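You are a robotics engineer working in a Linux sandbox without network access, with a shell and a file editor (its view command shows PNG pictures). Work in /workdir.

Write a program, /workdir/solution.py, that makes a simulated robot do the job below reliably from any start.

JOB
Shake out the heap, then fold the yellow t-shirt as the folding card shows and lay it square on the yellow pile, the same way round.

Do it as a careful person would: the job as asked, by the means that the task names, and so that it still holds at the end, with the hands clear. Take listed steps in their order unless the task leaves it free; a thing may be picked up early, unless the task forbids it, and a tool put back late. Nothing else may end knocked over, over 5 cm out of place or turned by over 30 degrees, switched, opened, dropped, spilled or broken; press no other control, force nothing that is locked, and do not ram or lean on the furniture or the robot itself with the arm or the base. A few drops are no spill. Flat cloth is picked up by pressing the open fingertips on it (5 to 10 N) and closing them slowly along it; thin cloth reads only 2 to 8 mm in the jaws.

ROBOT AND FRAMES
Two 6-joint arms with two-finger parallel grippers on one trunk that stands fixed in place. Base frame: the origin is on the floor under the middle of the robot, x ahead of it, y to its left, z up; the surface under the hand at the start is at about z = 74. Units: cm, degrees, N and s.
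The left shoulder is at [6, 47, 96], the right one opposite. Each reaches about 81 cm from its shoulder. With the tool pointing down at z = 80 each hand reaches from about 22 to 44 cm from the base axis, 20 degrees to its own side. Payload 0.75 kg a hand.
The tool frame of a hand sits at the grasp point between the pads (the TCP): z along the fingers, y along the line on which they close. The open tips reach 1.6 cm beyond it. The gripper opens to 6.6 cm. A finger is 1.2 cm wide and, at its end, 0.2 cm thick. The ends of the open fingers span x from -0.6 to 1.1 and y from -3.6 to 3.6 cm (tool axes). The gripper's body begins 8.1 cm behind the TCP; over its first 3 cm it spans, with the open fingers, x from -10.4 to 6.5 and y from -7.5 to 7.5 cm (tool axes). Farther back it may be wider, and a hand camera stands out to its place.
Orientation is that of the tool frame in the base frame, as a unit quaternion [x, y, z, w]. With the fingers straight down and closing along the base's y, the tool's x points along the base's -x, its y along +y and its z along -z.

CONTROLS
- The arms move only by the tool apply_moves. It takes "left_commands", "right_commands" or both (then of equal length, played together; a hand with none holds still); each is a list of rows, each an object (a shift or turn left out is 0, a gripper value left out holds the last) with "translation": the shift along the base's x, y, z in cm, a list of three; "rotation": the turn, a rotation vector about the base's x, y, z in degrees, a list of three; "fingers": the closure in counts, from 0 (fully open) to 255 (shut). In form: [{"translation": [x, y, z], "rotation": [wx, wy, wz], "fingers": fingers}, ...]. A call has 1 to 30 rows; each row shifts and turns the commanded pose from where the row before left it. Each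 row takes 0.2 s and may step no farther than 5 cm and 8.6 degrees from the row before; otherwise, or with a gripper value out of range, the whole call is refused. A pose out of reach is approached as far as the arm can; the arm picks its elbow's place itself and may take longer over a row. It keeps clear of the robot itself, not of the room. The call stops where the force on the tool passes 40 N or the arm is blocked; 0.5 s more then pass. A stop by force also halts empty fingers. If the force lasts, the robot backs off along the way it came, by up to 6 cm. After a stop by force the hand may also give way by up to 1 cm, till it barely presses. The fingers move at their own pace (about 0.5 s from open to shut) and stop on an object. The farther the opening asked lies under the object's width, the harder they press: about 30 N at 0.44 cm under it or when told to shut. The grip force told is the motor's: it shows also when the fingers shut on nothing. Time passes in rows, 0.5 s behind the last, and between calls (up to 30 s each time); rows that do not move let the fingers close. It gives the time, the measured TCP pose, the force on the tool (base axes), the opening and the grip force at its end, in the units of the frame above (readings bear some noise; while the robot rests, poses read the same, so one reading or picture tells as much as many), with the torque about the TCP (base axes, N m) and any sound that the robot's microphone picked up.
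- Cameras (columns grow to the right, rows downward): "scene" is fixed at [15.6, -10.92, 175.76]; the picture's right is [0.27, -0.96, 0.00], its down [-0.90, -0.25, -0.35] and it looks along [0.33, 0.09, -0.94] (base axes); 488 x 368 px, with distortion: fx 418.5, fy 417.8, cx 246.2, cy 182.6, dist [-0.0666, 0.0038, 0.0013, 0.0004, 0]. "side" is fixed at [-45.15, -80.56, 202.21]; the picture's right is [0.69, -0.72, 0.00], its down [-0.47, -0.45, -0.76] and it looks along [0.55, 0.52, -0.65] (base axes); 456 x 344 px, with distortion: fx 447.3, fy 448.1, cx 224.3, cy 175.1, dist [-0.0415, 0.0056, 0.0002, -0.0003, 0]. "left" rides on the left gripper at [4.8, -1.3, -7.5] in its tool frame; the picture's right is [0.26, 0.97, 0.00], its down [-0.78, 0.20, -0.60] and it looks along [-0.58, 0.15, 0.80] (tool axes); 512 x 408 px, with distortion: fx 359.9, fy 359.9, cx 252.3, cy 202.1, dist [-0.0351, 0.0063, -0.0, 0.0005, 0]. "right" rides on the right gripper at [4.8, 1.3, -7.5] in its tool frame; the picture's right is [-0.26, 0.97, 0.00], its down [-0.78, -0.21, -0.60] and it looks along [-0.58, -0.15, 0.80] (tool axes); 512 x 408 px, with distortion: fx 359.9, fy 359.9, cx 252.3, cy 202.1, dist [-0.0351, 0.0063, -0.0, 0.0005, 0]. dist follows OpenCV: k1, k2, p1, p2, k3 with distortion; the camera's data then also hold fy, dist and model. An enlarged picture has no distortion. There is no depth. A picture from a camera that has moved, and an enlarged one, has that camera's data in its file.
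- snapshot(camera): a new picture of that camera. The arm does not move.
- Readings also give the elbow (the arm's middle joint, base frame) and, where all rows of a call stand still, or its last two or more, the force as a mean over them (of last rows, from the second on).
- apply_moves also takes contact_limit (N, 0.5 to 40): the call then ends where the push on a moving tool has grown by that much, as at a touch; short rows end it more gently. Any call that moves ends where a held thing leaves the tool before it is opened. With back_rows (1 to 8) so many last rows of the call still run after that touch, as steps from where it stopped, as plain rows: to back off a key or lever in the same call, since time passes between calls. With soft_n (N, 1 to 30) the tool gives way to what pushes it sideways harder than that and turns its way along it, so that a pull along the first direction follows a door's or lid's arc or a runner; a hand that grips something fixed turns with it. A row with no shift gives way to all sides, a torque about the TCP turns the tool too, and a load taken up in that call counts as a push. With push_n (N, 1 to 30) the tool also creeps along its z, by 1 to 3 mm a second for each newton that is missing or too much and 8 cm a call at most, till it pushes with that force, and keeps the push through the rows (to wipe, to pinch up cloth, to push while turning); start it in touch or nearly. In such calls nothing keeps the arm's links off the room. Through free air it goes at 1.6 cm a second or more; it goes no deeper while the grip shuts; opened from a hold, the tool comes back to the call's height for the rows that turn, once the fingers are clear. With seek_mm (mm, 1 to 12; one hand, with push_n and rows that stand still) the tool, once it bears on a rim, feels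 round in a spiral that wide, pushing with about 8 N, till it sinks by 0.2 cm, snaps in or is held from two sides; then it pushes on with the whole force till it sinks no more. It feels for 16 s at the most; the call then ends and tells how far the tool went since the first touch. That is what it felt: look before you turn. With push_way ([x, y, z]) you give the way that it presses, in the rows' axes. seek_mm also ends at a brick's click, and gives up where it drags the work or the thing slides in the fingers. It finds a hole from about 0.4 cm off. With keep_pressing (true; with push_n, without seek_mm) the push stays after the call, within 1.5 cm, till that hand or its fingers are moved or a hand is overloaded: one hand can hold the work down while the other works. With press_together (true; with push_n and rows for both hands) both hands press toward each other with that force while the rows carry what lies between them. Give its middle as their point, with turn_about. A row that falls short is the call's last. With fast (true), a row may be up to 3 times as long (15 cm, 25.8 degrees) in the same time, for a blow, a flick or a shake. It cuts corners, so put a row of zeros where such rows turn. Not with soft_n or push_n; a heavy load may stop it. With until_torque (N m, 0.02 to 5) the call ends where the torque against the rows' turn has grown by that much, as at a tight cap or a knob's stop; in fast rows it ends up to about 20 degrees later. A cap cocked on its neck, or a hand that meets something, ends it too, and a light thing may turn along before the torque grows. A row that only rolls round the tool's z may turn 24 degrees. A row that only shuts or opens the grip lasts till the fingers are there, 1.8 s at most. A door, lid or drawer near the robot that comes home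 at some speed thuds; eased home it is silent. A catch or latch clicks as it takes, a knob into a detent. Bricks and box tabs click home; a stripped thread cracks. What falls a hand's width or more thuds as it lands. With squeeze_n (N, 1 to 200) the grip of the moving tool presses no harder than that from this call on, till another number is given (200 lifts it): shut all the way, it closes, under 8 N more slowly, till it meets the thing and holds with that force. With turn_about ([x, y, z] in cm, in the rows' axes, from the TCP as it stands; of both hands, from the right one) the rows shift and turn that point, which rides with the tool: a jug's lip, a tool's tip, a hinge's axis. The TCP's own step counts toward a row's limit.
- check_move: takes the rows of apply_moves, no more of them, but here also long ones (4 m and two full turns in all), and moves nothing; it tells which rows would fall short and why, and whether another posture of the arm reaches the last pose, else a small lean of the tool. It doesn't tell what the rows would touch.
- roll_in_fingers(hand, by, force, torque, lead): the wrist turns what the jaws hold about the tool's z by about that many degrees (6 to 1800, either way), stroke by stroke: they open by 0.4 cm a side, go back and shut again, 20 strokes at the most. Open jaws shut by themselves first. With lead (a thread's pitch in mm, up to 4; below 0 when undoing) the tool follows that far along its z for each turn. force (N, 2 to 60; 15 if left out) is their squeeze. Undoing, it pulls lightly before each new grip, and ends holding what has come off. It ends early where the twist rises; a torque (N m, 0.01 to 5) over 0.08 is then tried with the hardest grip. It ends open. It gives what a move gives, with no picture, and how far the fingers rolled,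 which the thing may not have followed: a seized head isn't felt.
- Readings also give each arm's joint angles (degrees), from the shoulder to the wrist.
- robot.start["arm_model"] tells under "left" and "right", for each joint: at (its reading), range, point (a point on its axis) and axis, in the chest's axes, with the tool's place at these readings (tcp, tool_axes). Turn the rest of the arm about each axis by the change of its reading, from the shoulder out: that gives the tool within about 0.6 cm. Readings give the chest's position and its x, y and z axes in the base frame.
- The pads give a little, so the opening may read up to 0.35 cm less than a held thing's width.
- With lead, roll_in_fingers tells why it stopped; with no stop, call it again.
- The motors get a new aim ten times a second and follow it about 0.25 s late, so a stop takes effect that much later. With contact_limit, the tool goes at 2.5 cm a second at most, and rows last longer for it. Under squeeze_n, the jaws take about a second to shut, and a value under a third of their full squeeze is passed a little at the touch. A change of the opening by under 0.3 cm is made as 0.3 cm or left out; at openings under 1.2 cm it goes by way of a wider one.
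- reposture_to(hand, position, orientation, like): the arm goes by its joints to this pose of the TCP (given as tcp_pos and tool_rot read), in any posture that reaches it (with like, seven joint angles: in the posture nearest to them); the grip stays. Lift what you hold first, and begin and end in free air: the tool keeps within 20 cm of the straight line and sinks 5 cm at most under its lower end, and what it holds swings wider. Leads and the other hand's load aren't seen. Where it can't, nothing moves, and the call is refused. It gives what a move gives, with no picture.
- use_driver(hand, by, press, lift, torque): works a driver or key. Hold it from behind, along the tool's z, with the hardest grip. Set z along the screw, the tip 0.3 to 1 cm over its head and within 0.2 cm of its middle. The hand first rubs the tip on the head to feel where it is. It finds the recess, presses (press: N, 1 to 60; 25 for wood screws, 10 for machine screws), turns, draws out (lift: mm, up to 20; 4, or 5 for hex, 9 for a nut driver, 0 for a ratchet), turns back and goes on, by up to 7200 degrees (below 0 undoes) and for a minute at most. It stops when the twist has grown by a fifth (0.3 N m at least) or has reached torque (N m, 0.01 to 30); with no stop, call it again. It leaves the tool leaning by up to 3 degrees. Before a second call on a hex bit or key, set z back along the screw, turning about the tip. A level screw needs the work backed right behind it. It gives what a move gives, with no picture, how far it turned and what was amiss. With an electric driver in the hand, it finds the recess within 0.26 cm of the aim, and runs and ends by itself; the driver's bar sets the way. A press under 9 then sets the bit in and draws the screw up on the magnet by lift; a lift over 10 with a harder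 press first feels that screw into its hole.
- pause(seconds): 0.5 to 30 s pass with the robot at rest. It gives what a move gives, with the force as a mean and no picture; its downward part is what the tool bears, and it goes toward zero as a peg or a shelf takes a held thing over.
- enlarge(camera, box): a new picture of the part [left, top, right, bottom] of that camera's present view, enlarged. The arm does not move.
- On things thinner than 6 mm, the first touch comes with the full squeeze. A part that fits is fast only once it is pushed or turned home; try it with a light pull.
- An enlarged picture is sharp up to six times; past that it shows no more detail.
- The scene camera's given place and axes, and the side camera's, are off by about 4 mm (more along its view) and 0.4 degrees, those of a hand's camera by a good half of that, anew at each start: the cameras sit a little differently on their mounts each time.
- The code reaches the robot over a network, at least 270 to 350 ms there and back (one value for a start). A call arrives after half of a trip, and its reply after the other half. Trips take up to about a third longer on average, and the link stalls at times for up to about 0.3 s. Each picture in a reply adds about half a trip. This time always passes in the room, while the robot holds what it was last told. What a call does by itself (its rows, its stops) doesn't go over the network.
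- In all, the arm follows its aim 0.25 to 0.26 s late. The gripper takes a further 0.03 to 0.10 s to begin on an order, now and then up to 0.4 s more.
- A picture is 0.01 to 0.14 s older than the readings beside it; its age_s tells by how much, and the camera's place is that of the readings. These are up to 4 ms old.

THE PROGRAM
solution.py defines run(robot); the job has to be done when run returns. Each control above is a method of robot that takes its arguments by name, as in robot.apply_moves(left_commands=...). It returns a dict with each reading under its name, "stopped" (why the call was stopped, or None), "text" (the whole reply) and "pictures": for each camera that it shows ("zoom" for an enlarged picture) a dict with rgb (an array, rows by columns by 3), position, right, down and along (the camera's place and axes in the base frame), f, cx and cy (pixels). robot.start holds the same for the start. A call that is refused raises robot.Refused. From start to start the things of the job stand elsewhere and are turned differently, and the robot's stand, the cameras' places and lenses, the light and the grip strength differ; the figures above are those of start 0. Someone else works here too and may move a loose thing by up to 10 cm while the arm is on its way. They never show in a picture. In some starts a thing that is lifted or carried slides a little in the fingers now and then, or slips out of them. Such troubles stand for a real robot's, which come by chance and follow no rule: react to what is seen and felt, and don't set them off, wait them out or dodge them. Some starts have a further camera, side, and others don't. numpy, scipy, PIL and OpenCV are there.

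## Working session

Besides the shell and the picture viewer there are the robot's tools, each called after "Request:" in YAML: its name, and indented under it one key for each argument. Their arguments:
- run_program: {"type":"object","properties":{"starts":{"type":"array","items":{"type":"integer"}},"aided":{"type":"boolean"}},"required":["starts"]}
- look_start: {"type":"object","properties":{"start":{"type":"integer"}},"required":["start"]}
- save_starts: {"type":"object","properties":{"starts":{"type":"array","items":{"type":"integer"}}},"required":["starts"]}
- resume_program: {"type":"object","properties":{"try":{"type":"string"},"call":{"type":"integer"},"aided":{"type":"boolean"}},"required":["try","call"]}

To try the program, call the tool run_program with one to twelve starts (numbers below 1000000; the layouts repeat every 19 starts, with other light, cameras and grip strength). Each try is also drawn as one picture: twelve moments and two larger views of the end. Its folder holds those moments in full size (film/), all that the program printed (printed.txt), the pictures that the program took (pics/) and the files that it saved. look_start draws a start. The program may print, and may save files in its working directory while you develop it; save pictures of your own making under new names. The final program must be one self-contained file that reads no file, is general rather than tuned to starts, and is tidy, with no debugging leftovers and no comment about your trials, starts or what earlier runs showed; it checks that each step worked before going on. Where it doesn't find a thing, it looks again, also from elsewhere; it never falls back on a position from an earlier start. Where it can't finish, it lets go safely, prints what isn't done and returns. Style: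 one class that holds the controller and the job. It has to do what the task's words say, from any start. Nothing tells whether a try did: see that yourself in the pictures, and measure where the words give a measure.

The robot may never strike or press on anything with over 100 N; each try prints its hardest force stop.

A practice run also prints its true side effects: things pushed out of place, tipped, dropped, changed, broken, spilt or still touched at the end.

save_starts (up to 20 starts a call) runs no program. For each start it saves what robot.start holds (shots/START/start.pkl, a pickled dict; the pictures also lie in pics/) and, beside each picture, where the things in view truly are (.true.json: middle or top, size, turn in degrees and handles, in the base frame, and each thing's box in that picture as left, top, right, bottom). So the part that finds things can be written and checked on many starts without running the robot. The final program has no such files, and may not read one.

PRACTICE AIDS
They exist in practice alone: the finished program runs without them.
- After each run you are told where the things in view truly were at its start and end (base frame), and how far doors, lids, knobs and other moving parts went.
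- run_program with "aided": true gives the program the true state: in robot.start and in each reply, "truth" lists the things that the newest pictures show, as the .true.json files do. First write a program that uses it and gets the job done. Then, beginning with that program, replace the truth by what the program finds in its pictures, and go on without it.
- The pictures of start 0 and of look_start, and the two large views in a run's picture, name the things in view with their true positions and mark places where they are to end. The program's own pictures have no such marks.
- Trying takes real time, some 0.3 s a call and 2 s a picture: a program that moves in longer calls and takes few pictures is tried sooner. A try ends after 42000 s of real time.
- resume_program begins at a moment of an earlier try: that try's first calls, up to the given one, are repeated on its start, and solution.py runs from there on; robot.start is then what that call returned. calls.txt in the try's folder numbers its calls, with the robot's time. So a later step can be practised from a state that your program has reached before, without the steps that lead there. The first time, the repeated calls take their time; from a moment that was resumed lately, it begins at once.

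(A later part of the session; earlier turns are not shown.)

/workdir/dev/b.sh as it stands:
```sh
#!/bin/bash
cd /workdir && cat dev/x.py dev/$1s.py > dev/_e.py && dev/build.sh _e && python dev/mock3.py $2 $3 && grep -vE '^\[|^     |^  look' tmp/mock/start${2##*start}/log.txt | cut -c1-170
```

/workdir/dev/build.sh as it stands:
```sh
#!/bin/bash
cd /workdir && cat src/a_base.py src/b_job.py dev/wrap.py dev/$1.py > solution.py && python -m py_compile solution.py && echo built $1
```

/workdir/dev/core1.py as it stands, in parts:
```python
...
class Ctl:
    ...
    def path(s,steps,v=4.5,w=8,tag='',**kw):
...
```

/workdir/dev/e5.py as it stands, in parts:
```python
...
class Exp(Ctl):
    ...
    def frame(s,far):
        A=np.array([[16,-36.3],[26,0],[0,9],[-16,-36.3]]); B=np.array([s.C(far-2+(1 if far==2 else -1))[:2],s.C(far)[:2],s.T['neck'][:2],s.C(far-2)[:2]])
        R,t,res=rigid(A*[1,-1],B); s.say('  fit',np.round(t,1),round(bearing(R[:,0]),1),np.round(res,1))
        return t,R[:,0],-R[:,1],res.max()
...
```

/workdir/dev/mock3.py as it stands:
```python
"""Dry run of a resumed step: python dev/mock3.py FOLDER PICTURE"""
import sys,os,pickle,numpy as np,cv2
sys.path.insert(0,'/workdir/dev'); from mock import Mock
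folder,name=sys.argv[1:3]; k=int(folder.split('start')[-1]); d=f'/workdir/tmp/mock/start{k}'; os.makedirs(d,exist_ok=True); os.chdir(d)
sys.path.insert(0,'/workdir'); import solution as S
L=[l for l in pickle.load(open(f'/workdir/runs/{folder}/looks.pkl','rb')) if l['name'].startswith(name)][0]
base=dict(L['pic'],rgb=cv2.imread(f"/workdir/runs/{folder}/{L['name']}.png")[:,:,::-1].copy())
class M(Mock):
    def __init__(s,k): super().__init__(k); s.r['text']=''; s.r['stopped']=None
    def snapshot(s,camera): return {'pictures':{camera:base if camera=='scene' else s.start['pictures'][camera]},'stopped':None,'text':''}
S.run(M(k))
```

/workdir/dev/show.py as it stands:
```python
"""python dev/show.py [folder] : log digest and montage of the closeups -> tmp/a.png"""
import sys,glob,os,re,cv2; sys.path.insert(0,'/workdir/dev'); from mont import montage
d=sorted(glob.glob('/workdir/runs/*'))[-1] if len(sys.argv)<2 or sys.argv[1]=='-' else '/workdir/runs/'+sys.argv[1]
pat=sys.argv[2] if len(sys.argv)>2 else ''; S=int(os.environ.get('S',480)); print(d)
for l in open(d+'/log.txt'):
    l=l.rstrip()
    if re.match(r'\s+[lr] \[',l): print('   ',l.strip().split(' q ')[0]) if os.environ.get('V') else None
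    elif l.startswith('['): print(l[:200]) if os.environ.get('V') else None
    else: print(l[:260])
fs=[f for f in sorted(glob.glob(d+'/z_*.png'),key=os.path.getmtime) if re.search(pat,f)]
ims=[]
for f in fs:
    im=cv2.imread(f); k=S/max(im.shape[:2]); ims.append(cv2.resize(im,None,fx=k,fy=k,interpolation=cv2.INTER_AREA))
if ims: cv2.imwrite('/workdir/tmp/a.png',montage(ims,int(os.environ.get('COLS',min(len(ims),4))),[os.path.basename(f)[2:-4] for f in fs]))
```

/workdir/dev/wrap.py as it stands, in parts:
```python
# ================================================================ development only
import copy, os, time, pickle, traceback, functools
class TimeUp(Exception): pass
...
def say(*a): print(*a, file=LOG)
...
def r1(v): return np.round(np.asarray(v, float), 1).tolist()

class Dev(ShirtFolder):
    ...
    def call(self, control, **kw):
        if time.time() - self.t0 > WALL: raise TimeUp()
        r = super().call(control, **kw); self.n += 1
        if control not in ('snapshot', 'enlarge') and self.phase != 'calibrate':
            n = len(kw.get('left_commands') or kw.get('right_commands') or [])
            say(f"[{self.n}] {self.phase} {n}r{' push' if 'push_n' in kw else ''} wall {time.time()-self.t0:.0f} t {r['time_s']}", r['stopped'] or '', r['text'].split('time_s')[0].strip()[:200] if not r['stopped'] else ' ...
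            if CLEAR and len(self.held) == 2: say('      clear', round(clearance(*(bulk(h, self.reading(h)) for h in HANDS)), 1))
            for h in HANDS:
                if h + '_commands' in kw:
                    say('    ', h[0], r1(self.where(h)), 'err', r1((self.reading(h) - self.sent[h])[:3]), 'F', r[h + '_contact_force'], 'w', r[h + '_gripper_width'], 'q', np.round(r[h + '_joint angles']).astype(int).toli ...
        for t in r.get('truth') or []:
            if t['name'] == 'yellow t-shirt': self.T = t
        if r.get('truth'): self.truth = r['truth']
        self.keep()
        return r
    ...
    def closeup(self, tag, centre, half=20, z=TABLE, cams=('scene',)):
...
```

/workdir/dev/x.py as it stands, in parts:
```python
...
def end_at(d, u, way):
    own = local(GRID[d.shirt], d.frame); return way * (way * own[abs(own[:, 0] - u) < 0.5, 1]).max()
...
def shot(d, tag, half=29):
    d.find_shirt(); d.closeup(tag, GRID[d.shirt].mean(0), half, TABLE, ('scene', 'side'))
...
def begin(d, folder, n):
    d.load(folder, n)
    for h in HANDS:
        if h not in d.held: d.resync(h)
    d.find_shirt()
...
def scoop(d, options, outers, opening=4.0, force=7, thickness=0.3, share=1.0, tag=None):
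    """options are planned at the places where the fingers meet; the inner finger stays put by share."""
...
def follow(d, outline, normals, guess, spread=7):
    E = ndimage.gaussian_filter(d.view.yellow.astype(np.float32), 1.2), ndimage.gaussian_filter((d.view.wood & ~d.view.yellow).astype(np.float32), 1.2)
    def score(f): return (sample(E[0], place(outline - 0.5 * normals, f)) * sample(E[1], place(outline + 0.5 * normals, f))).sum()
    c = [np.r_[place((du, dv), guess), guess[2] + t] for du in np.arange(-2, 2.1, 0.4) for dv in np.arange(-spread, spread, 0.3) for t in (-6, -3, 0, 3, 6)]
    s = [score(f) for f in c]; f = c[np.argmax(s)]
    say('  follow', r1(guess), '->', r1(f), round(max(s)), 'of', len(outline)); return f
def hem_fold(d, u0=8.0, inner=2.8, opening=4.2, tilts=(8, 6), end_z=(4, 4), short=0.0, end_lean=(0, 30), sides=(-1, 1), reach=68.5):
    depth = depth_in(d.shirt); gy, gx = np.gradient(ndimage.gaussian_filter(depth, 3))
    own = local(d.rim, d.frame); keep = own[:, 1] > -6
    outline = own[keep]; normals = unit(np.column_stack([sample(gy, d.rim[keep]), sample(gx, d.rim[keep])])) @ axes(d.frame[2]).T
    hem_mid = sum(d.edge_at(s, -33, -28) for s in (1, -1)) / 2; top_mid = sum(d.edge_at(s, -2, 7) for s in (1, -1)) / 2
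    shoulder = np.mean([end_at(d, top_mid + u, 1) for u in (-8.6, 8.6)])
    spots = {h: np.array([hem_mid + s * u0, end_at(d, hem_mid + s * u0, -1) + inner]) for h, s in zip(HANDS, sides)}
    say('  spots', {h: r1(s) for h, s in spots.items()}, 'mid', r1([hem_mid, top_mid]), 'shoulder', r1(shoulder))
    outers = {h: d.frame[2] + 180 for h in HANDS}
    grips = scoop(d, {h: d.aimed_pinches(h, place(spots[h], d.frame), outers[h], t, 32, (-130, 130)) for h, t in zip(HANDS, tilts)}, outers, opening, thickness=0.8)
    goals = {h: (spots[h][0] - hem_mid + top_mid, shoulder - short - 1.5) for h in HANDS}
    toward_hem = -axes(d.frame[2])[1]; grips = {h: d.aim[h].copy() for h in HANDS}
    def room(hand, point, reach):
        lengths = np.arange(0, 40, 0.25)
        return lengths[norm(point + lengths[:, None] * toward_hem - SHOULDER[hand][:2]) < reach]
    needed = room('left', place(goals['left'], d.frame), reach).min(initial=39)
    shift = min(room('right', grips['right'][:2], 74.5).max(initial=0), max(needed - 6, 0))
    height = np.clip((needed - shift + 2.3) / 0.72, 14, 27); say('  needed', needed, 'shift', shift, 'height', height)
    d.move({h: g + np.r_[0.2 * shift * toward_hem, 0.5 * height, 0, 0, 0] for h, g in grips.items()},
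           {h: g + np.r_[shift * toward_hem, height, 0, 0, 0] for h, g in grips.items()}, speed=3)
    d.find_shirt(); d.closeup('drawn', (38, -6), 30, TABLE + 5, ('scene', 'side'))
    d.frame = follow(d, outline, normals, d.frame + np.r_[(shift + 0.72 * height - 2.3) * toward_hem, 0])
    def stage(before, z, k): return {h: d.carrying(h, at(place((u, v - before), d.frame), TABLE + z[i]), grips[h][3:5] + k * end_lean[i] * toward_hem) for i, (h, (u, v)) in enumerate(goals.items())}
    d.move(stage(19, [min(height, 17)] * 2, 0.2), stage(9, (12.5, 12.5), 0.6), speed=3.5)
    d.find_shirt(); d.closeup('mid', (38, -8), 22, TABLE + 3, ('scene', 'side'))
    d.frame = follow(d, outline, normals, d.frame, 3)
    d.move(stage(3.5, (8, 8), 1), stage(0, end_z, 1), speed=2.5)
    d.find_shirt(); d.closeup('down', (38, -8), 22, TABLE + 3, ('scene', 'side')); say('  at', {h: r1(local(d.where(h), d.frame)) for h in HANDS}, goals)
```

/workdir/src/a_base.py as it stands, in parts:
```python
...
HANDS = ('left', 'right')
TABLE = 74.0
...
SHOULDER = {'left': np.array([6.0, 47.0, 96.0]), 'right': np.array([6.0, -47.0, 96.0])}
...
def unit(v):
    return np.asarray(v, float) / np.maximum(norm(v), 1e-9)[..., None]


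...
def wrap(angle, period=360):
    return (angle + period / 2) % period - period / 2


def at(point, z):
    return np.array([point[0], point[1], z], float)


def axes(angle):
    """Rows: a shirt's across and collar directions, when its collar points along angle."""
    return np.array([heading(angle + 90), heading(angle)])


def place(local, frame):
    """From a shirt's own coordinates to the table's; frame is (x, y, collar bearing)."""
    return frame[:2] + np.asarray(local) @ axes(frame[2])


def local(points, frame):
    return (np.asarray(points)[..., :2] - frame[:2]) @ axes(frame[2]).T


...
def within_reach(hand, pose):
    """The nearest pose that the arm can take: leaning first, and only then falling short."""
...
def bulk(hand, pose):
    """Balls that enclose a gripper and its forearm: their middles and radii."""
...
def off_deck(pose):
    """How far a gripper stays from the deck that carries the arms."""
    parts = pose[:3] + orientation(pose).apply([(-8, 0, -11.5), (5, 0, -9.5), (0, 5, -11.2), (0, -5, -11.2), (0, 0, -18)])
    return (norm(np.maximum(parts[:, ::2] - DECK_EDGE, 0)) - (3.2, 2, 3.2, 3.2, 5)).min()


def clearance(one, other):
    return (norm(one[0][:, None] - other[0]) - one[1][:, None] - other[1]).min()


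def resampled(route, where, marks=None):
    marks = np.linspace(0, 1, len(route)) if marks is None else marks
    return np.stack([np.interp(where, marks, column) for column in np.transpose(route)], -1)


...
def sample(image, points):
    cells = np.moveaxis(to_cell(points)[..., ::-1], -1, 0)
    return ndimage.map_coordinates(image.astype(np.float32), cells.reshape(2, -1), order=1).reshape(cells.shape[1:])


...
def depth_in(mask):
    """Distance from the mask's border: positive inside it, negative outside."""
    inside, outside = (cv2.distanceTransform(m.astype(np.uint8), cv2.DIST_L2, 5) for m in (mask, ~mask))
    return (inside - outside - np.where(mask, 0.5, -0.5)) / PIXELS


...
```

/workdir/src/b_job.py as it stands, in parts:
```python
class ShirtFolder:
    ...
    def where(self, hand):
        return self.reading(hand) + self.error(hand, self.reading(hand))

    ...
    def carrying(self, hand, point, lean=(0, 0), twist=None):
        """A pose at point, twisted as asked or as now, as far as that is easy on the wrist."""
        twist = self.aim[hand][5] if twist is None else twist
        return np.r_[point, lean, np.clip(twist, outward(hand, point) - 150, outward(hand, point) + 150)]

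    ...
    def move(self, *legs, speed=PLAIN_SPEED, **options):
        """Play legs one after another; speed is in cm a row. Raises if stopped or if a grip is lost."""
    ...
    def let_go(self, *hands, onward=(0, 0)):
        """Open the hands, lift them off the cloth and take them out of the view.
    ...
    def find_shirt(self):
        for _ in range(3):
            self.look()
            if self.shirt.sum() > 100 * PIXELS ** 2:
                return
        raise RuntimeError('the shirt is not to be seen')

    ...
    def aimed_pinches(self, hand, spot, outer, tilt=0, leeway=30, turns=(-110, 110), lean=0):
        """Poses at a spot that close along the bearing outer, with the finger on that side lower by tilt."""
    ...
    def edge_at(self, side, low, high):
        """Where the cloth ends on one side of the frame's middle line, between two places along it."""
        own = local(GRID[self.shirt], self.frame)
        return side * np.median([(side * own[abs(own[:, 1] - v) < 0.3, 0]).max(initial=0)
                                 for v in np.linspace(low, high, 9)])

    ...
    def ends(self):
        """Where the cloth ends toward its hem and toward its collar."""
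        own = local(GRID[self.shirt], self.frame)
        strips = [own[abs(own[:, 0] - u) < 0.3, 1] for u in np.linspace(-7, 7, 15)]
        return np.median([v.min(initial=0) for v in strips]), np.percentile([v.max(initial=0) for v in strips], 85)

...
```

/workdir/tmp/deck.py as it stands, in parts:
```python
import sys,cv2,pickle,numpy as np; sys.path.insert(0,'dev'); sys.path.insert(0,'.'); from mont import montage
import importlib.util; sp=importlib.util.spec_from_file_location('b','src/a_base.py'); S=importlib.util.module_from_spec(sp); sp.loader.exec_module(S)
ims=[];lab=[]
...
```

View /workdir/tmp/a.png

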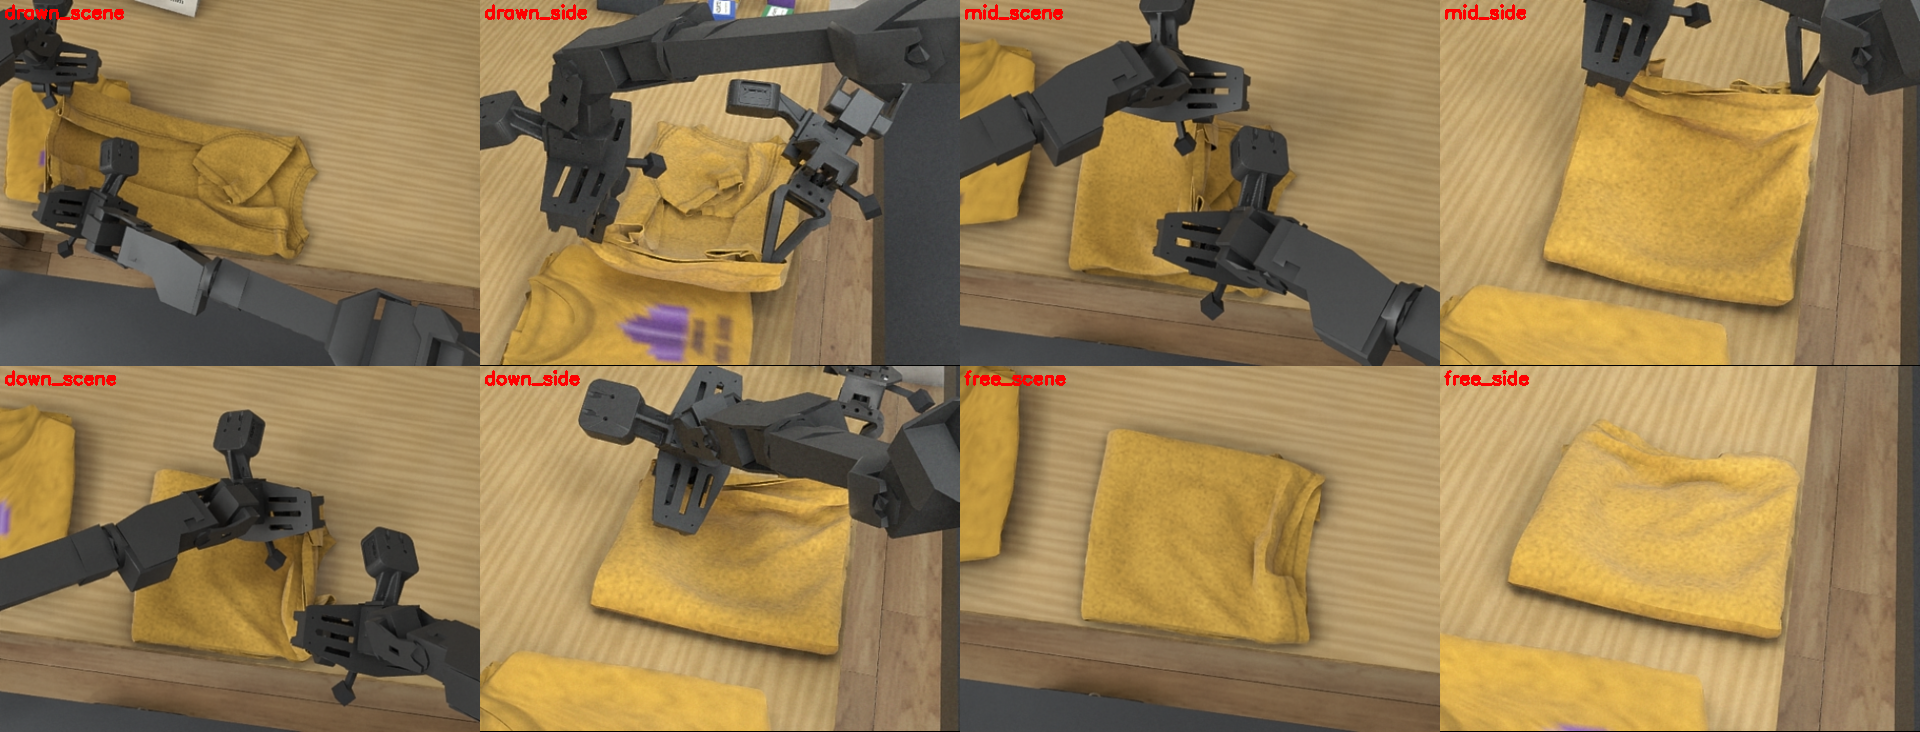

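```bash
cd /workdir && python - <<'EOF'
s=open('dev/x.py').read()
s=s[:s.index('def hem_fold')]
s+='''def hem_fold(d, u0=8.0, inner=2.6, opening=4.0, tilts=(7, 7), end_z=4, short=4.8, target=(38.3, -11.5)):
    depth = depth_in(d.shirt); gy, gx = np.gradient(ndimage.gaussian_filter(depth, 3))
    own = local(d.rim, d.frame); keep = own[:, 1] > -4
    outline = own[keep]; normals = unit(np.column_stack([sample(gy, d.rim[keep]), sample(gx, d.rim[keep])])) @ axes(d.frame[2]).T
    hem_mid = sum(d.edge_at(s, -33, -28) for s in (1, -1)) / 2; top_mid = sum(d.edge_at(s, -2, 7) for s in (1, -1)) / 2
    shoulder = np.mean([end_at(d, top_mid + u, 1) for u in (-8.6, 8.6)])
    spots = {h: np.array([hem_mid + s * u0, end_at(d, hem_mid + s * u0, -1) + inner]) for h, s in zip(HANDS, (1, -1))}
    say('  spots', {h: r1(s) for h, s in spots.items()}, 'mid', r1([hem_mid, top_mid]), 'shoulder', r1(shoulder))
    d.memo.update(outline=outline, shoulder=shoulder, top_mid=top_mid)
    outers = {h: d.frame[2] + 180 for h in HANDS}
    grips = scoop(d, {h: d.aimed_pinches(h, place(spots[h], d.frame), outers[h], t, 32, (-130, 130)) for h, t in zip(HANDS, tilts)}, outers, opening, thickness=0.8)
    goals = {h: (spots[h][0] - hem_mid + top_mid, shoulder - short) for h in HANDS}
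    grips = {h: d.aim[h].copy() for h in HANDS}
    needed = np.array(target) - place((top_mid, shoulder), d.frame)
    out = 1.6 * needed[0] + 1.5
    shift = min(SHOULDER['right'][1] + np.sqrt(74.5 ** 2 - (grips['right'][0] + out - 6) ** 2) - grips['right'][1], needed[1] - 3)
    height = np.clip(14 + (needed[1] - shift - 3) / 0.85, 14, 23); say('  needed', needed, 'shift', shift, 'height', height)
    d.move({h: g + np.r_[0.5 * out, 0.2 * shift, 0.4 * height, 0, 0, 0] for h, g in grips.items()},
           {h: g + np.r_[out, shift, height, 0, 0, 0] for h, g in grips.items()}, speed=3)
    d.find_shirt(); d.closeup('drawn', (38, -6), 30, TABLE + 5, ('scene',))
    d.frame = follow(d, outline, normals, d.frame + np.r_[needed, 0], 5)
    toward_hem = -axes(d.frame[2])[1]
    def stage(before, z, k): return {h: d.carrying(h, at(place((u, v - before), d.frame), TABLE + z), grips[h][3:5] * (1 - k) + k * 30 * toward_hem) for h, (u, v) in goals.items()}
    d.move(stage(17, min(height, 18), 0.2), stage(8, 13, 0.6), stage(3, 8, 1), stage(0, end_z, 1), speed=3)
    say('  at', {h: r1(local(d.where(h), d.frame)) for h in HANDS}, goals)
'''
open('dev/x.py','w').write(s)
EOF
cat > dev/e5s.py <<'EOF'
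def main(d):
    begin(d, '023_start3', 113)
    hem_fold(d)
    d.let_go(*HANDS)
    shot(d, 'free', 20); d.ends()
EOF
dev/b.sh e5 023_start3 v03 | tail -8; grep clear tmp/mock/start3/log.txt
```

```text
  spots {'left': [7.7, -33.0], 'right': [-8.3, -31.8]} mid [-0.3, 0.8] shoulder 11.0
  scoop {'left': [44.1, 5.2, 74.0, -4.1, -7.0, -0.6], 'right': [28.1, 4.0, 74.0, 6.3, -6.7, 2.6]} {'left': 4.0, 'right': 4.0}
  widths [0.3, 0.3] {'left': [-0.0, 0.0], 'right': [0.0, -0.1]}
  needed [ 1.25647136 27.3002276 ] shift 18.953218471492477 height 20.290598973588565
  follow [37.6, -0.5, -90.3] -> [35.5, -3.6, -87.3] 117 of 239
  at {'left': [8.9, 6.1], 'right': [-7.3, 6.3]} {'left': (np.float64(8.80549905055845), np.float64(6.198391419573283)), 'right': (np.float64(-7.194500949441552), np.float
  ends [-10.7, 36.4]
== end call 125 wall 1 t 17.2
      clear 9.9
      clear -0.5
```

Request:
resume_program:
  try: "023_start3"
  call: 113
  aided: true

```text
start 3: the program ran to its end; ended at 236 s after 7 calls; force stops 0; side effects: club tee is still touched; picture: runs/027_start3/film.png
truly, at the start (base frame, cm): yellow t-shirt middle [44.9, -8.4, 77.5], its own corners (two of the hem, then the upper outer ends) [[47.4, -14.4, 74.1], [42.6, -9.3, 74.1], [45.9, 2.2, 74.1], [48.7, -5.9, 74.1]], the middle of its top edge [47.1, -6.7, 81.6], 17% lying open; folded yellow t-shirt middle [40.7, 22.7, 77.1], turned -85.0 degrees; folded yellow t-shirt middle [41.9, 23.5, 75.0], turned -87.0 degrees
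truly, at the end (base frame, cm): yellow t-shirt middle [41.4, 1.8, 77.4], its own corners (two of the hem, then the upper outer ends) [[34.8, 0.8, 89.0], [46.6, 2.8, 91.3], [38.4, -2.2, 76.1], [44.2, -5.9, 74.5]], the middle of its top edge [39.9, -13.0, 74.3], 30% lying open; folded yellow t-shirt middle [40.7, 22.7, 77.1], turned -85.0 degrees; folded yellow t-shirt middle [41.9, 23.5, 75.0], turned -87.0 degrees; folding card middle [78.1, 23.3, 88.5], turned -100.0 degrees
truly, parts that move: brown carton left bottom flap turns from 90 (shut) to 0 (open) degrees: 0 at the start, 0 to 0 on the way, 0 at the end; brown carton front bottom flap turns from 90 (shut) to 0 (open) degrees: 0 at the start, 0 to 0 on the way, 0 at the end; brown carton left wall turns from 90 (shut) to 0 (open) degrees: 2 at the start, 2 to 2 on the way, 2 at the end; brown carton left top flap turns from 90 (shut) to 0 (open) degrees: 0 at the start, 0 to 0 on the way, 0 at the end; brown carton back bottom flap turns from 90 (shut) to 0 (open) degrees: 0 at the start, 0 to 0 on the way, 0 at the end
```

```bash
cd /workdir && V=1 S=600 COLS=3 python dev/show.py
```

```text
/workdir/runs/027_start3
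variant {}
  look v01_start 114 T [[33.8, 6.2, 75.0], [42.1, 7.2, 75.6], [35.9, -28.6, 76.2], [41.9, -31.6, 74.5]] neck [38.3, -39.1, 74.2] open 0.53 top 76.9 pile [39.6, 22.9, 1.5]
  spots {'left': [7.7, -33.0], 'right': [-8.3, -31.8]} mid [-0.3, 0.8] shoulder 11.0
  scoop {'left': [44.1, 5.2, 74.0, -4.1, -7.0, -0.6], 'right': [28.1, 4.0, 74.0, 6.3, -6.7, 2.6]} {'left': 4.0, 'right': 4.0}
[115] start 11r wall 4 t 225.5
    l [44.1, 7.6, 76.5, -3.7, -6.2, 0.6] err [0.1, 0.4, -0.1] F [1.1, -1.2, 0.3] w 4.01
    r [28.2, 5.3, 76.8, 9.2, -3.3, 2.5] err [0.1, -0.7, 0.2] F [1.3, 1.5, 0.1] w 4.05
[116] start 10r push wall 71 t 228.3
    l [44.3, 5.6, 73.9, -3.9, -6.4, 0.7] err [0.3, 0.8, -1.4] F [-3.3, 6.2, 6.0] w 0.41
    r [28.2, 4.2, 74.5, 8.6, -6.0, 2.1] err [0.1, -0.3, -0.5] F [0.1, -1.0, 5.7] w 0.48
  widths [0.41, 0.48] {'left': [0.1, 0.4], 'right': [0.1, 0.2]}
  needed [ 1.25333695 27.30076686] shift 18.31941906193129 height 21.036879762405086
[117] start 11r wall 155 t 231.4
    l [47.6, 23.0, 93.5, -5.0, -6.3, 0.5] err [0.1, -0.1, -0.9] F [3.7, -2.4, 0.3] w 0.41
    r [32.2, 21.8, 93.6, 28.4, 48.4, 1.1] err [0.6, -1.2, -1.3] F [-0.9, -5.8, 0.3] w 0.41
  look v02_start 118 T [[37.4, 20.2, 95.5], [45.9, 22.6, 95.9], [38.4, -2.2, 76.1], [44.2, -5.9, 74.5]] neck [39.9, -13.0, 74.3] open 0.42 top 95.9 pile [39.6, 22.9, 1.5]
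  follow [37.5, -0.5, -90.3] -> [39.1, -1.8, -96.3] 200 of 240
[120] start 15r wall 264 t 235.5
    l [48.5, 4.1, 89.7, 14.7, -7.8, 0.1] err [1.5, 13.7, 11.7] F [-0.9, 0.4, -0.3] w 0.41
    r [32.7, 4.2, 88.0, 5.5, 5.4, 2.0] err [1.5, 12.0, 10.0] F [0.0, -1.4, -1.4] w 0.41
!! EXPECT a hand did not get where it was sent
!! FAILED a hand did not get where it was sent
== end call 120 wall 264 t 235.5
```

```bash
cd /workdir && grep -A2 -E "^\[120\]" runs/027_start3/log.txt | cut -c1-400; cat runs/027_start3/printed.txt | tail -5; ls runs/027_start3/film | tail -1
```

```text
[120] start 15r wall 264 t 235.5  
     l [48.5, 4.1, 89.7, 14.7, -7.8, 0.1] err [1.5, 13.7, 11.7] F [-0.9, 0.4, -0.3] w 0.41 q [47, 46, 0, 49, -8, 70, 49]
     r [32.7, 4.2, 88.0, 5.5, 5.4, 2.0] err [1.5, 12.0, 10.0] F [0.0, -1.4, -1.4] w 0.41 q [64, 45, 0, 52, -5, 73, 63]
11_236s.png
```

View /workdir/runs/027_start3/film.png

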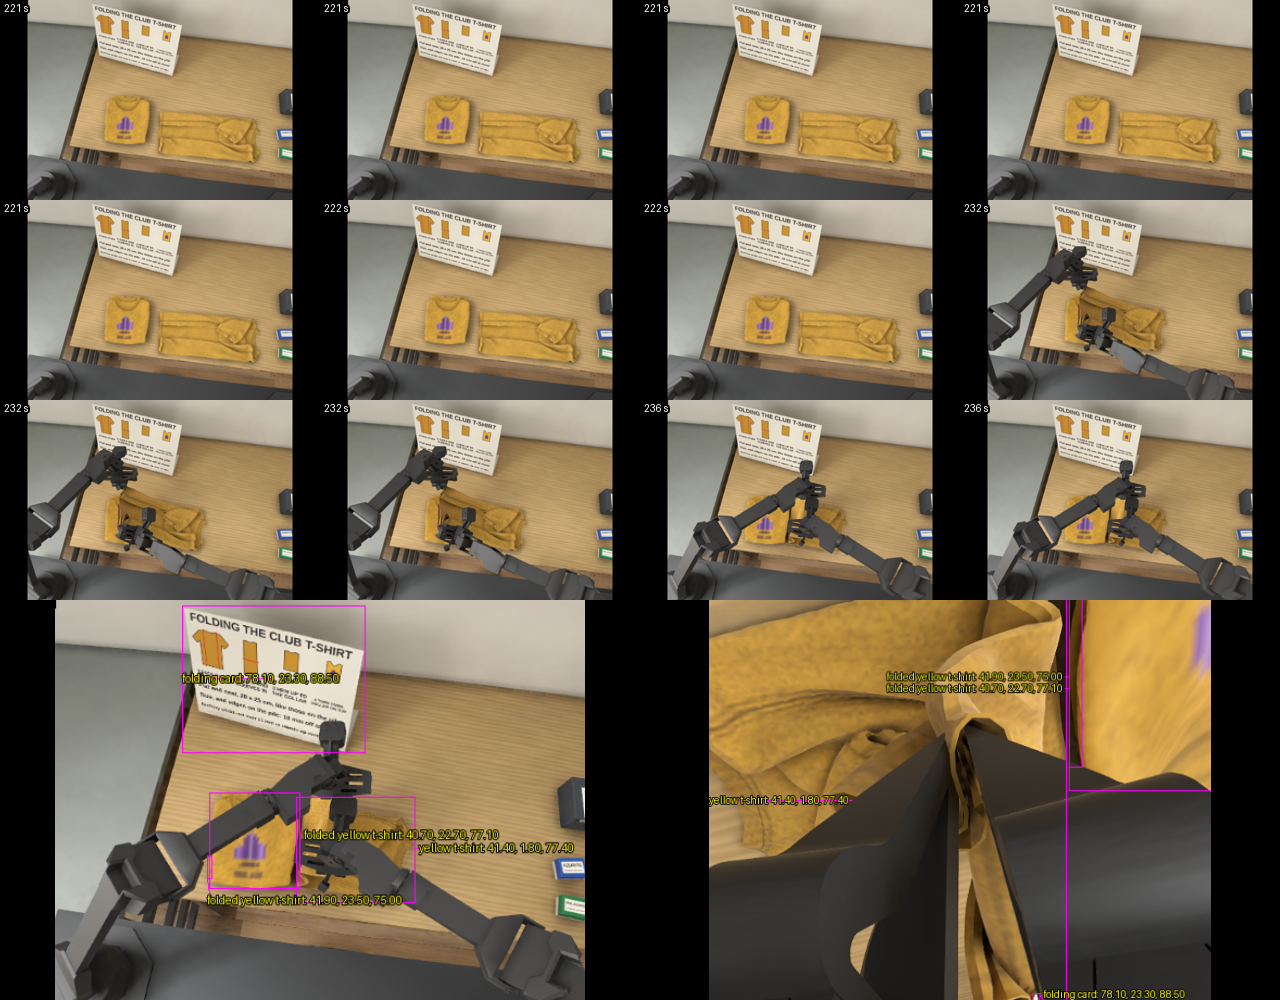

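```bash
cd /workdir && python - <<'EOF'
s=open('src/a_base.py').read()
s=s.replace('''def resampled(route''','''def kept_apart(poses):
    """Poses for both hands, with the grippers leaning away from each other as far as is needed."""
    poses = {hand: within_reach(hand, pose) for hand, pose in poses.items()}
    for _ in range(20):
        left, right = (bulk(hand, poses[hand]) for hand in HANDS)
        if clearance(left, right) > 1.2:
            break
        apart = unit((left[0][0] - right[0][0])[:2]) + (0, 1)
        for hand, sign in zip(HANDS, (-1, 1)):
            leaned = within_reach(hand, poses[hand] + np.r_[0, 0, 0, 2 * sign * apart, 0])
            if off_deck(leaned) > 1:
                poses[hand] = leaned
    return poses


def resampled(route''')
open('src/a_base.py','w').write(s)
s=open('dev/wrap.py').read()
s=s.replace("r['text'].split('time_s')[0].strip()[:200] if not r['stopped'] else '')","' | '.join(l for l in r['text'].splitlines() if l.strip() and not re.match(r'(time_s|left_|right_|chest)', l))[:300] if not r['stopped'] else '')").replace("import copy,","import re, copy,")
open('dev/wrap.py','w').write(s)
s=open('dev/x.py').read()
s=s.replace("out = 1.6 * needed[0] + 1.5","out = needed[0] + 1.5")
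a=s.index("    def stage(before, z, k): return {h: d.carrying(h, at(place((u, v - before), d.frame), TABLE + z), grips[h][3:5] * (1 - k)")
b=s.index("    say('  at'",a)
s=s[:a]+'''    def stage(before, z): return kept_apart({h: d.carrying(h, at(place((u, v - before), d.frame), TABLE + z), {'left': (0, -10), 'right': (5, 30)}[h]) for h, (u, v) in goals.items()})
    stages = [stage(*p) for p in resampled([(20, min(height, 19)), (14, 17), (8, 13), (3, 8), (0, end_z)], np.linspace(0, 1, 9))]
    for p in stages: say('   ', {h: r1(p[h]) for h in HANDS}, r1(clearance(*(bulk(h, p[h]) for h in HANDS))))
    d.move({h: [p[h] for p in stages] for h in HANDS}, speed=3)
'''+s[b:]
open('dev/x.py','w').write(s)
EOF
dev/b.sh e5 023_start3 v03 | tail -18; grep -E "^    \{" tmp/mock/start3/log.txt; python - <<'EOF'
import sys; sys.path.insert(0,'/workdir'); import os; os.chdir('/workdir/tmp'); import solution as S, numpy as np
c=lambda l,r: round(S.clearance(S.bulk('left',np.array(l)),S.bulk('right',np.array(r))),1)
print('blocked',c([48.5,4.1,89.7,14.7,-7.8,0.1],[32.7,4.2,88.0,5.5,5.4,2.0]))
print('ok',c([43.0,-6.9,85.9,12.0,-24.5,-2.8],[27.4,-7.7,86.2,9.2,10.4,2.1]),c([44.2,5.4,73.9,-0.1,-7.5,-2.8],[28.2,4.5,74.5,10.2,-5.9,2.2]),c([44.3,5.6,73.9,-3.9,-6.4,0.7],[28.2,4.2,74.5,8.6,-6.0,2.1]))
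EOF
```

```text
variant {}
  spots {'left': [7.7, -33.0], 'right': [-8.3, -31.8]} mid [-0.3, 0.8] shoulder 11.0
  scoop {'left': [44.1, 5.2, 74.0, -4.1, -7.0, -0.6], 'right': [28.1, 4.0, 74.0, 6.3, -6.7, 2.6]} {'left': 4.0, 'right': 4.0}
  widths [0.3, 0.3] {'left': [-0.0, 0.0], 'right': [0.0, -0.1]}
  needed [ 1.25647136 27.3002276 ] shift 19.224752003433636 height 19.97114775954014
  follow [37.6, -0.5, -90.3] -> [35.5, -3.6, -87.3] 117 of 239
    {'left': [43.7, 10.6, 93.0, 0.0, -10.0, -0.6], 'right': [27.7, 9.9, 93.0, 5.0, 30.0, 2.6]} 2.7
    {'left': [43.8, 7.6, 92.0, 0.0, -10.0, -0.6], 'right': [27.8, 6.9, 92.0, 5.0, 30.0, 2.6]} 2.7
    {'left': [44.0, 4.6, 91.0, 0.0, -10.0, -0.6], 'right': [28.0, 3.9, 91.0, 5.0, 30.0, 2.6]} 2.7
    {'left': [44.1, 1.6, 89.0, 1.3, -11.5, -0.6], 'right': [28.1, 0.9, 89.0, 5.0, 30.0, 2.6]} 2.7
    {'left': [44.2, -1.4, 87.0, 4.3, -15.5, -0.6], 'right': [28.3, -2.1, 87.0, 5.0, 30.0, 2.6]} 2.9
    {'left': [44.4, -3.9, 84.5, 6.6, -18.8, -0.6], 'right': [28.4, -4.6, 84.5, 5.0, 30.0, 2.6]} 3.1
    {'left': [44.5, -6.4, 82.0, 9.1, -22.6, -0.6], 'right': [28.5, -7.1, 82.0, 5.0, 30.0, 2.6]} 3.4
    {'left': [44.6, -7.9, 80.0, 10.9, -25.5, -0.6], 'right': [28.6, -8.6, 80.0, 5.0, 30.0, 2.6]} 3.6
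    {'left': [44.6, -9.4, 78.0, 12.7, -28.6, -0.6], 'right': [28.6, -10.1, 78.0, 5.0, 30.0, 2.6]} 3.9
  at {'left': [8.8, 6.2], 'right': [-7.3, 6.3]} {'left': (np.float64(8.80549905055845), np.float64(6.198391419573283)), 'right': (np.float64(-7.194500949441552), np.float
  ends [-10.7, 36.4]
== end call 125 wall 1 t 16.8
    {'left': [43.7, 10.6, 93.0, 0.0, -10.0, -0.6], 'right': [27.7, 9.9, 93.0, 5.0, 30.0, 2.6]} 2.7
    {'left': [43.8, 7.6, 92.0, 0.0, -10.0, -0.6], 'right': [27.8, 6.9, 92.0, 5.0, 30.0, 2.6]} 2.7
    {'left': [44.0, 4.6, 91.0, 0.0, -10.0, -0.6], 'right': [28.0, 3.9, 91.0, 5.0, 30.0, 2.6]} 2.7
    {'left': [44.1, 1.6, 89.0, 1.3, -11.5, -0.6], 'right': [28.1, 0.9, 89.0, 5.0, 30.0, 2.6]} 2.7
    {'left': [44.2, -1.4, 87.0, 4.3, -15.5, -0.6], 'right': [28.3, -2.1, 87.0, 5.0, 30.0, 2.6]} 2.9
    {'left': [44.4, -3.9, 84.5, 6.6, -18.8, -0.6], 'right': [28.4, -4.6, 84.5, 5.0, 30.0, 2.6]} 3.1
    {'left': [44.5, -6.4, 82.0, 9.1, -22.6, -0.6], 'right': [28.5, -7.1, 82.0, 5.0, 30.0, 2.6]} 3.4
    {'left': [44.6, -7.9, 80.0, 10.9, -25.5, -0.6], 'right': [28.6, -8.6, 80.0, 5.0, 30.0, 2.6]} 3.6
    {'left': [44.6, -9.4, 78.0, 12.7, -28.6, -0.6], 'right': [28.6, -10.1, 78.0, 5.0, 30.0, 2.6]} 3.9
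blocked -3.0
ok 1.2 1.0 1.4
```

```bash
cd /workdir && ls && wc -l src/*.py dev/x.py dev/e5s.py solution.py && cat dev/e5s.py
```

```text
__pycache__
dev
pics
runs
shots
solution.py
src
start0
tmp
   420 src/a_base.py
   712 src/b_job.py
   119 dev/x.py
     5 dev/e5s.py
  1374 solution.py
  2630 total
def main(d):
    begin(d, '023_start3', 113)
    hem_fold(d)
    d.let_go(*HANDS)
    shot(d, 'free', 20); d.ends()
```

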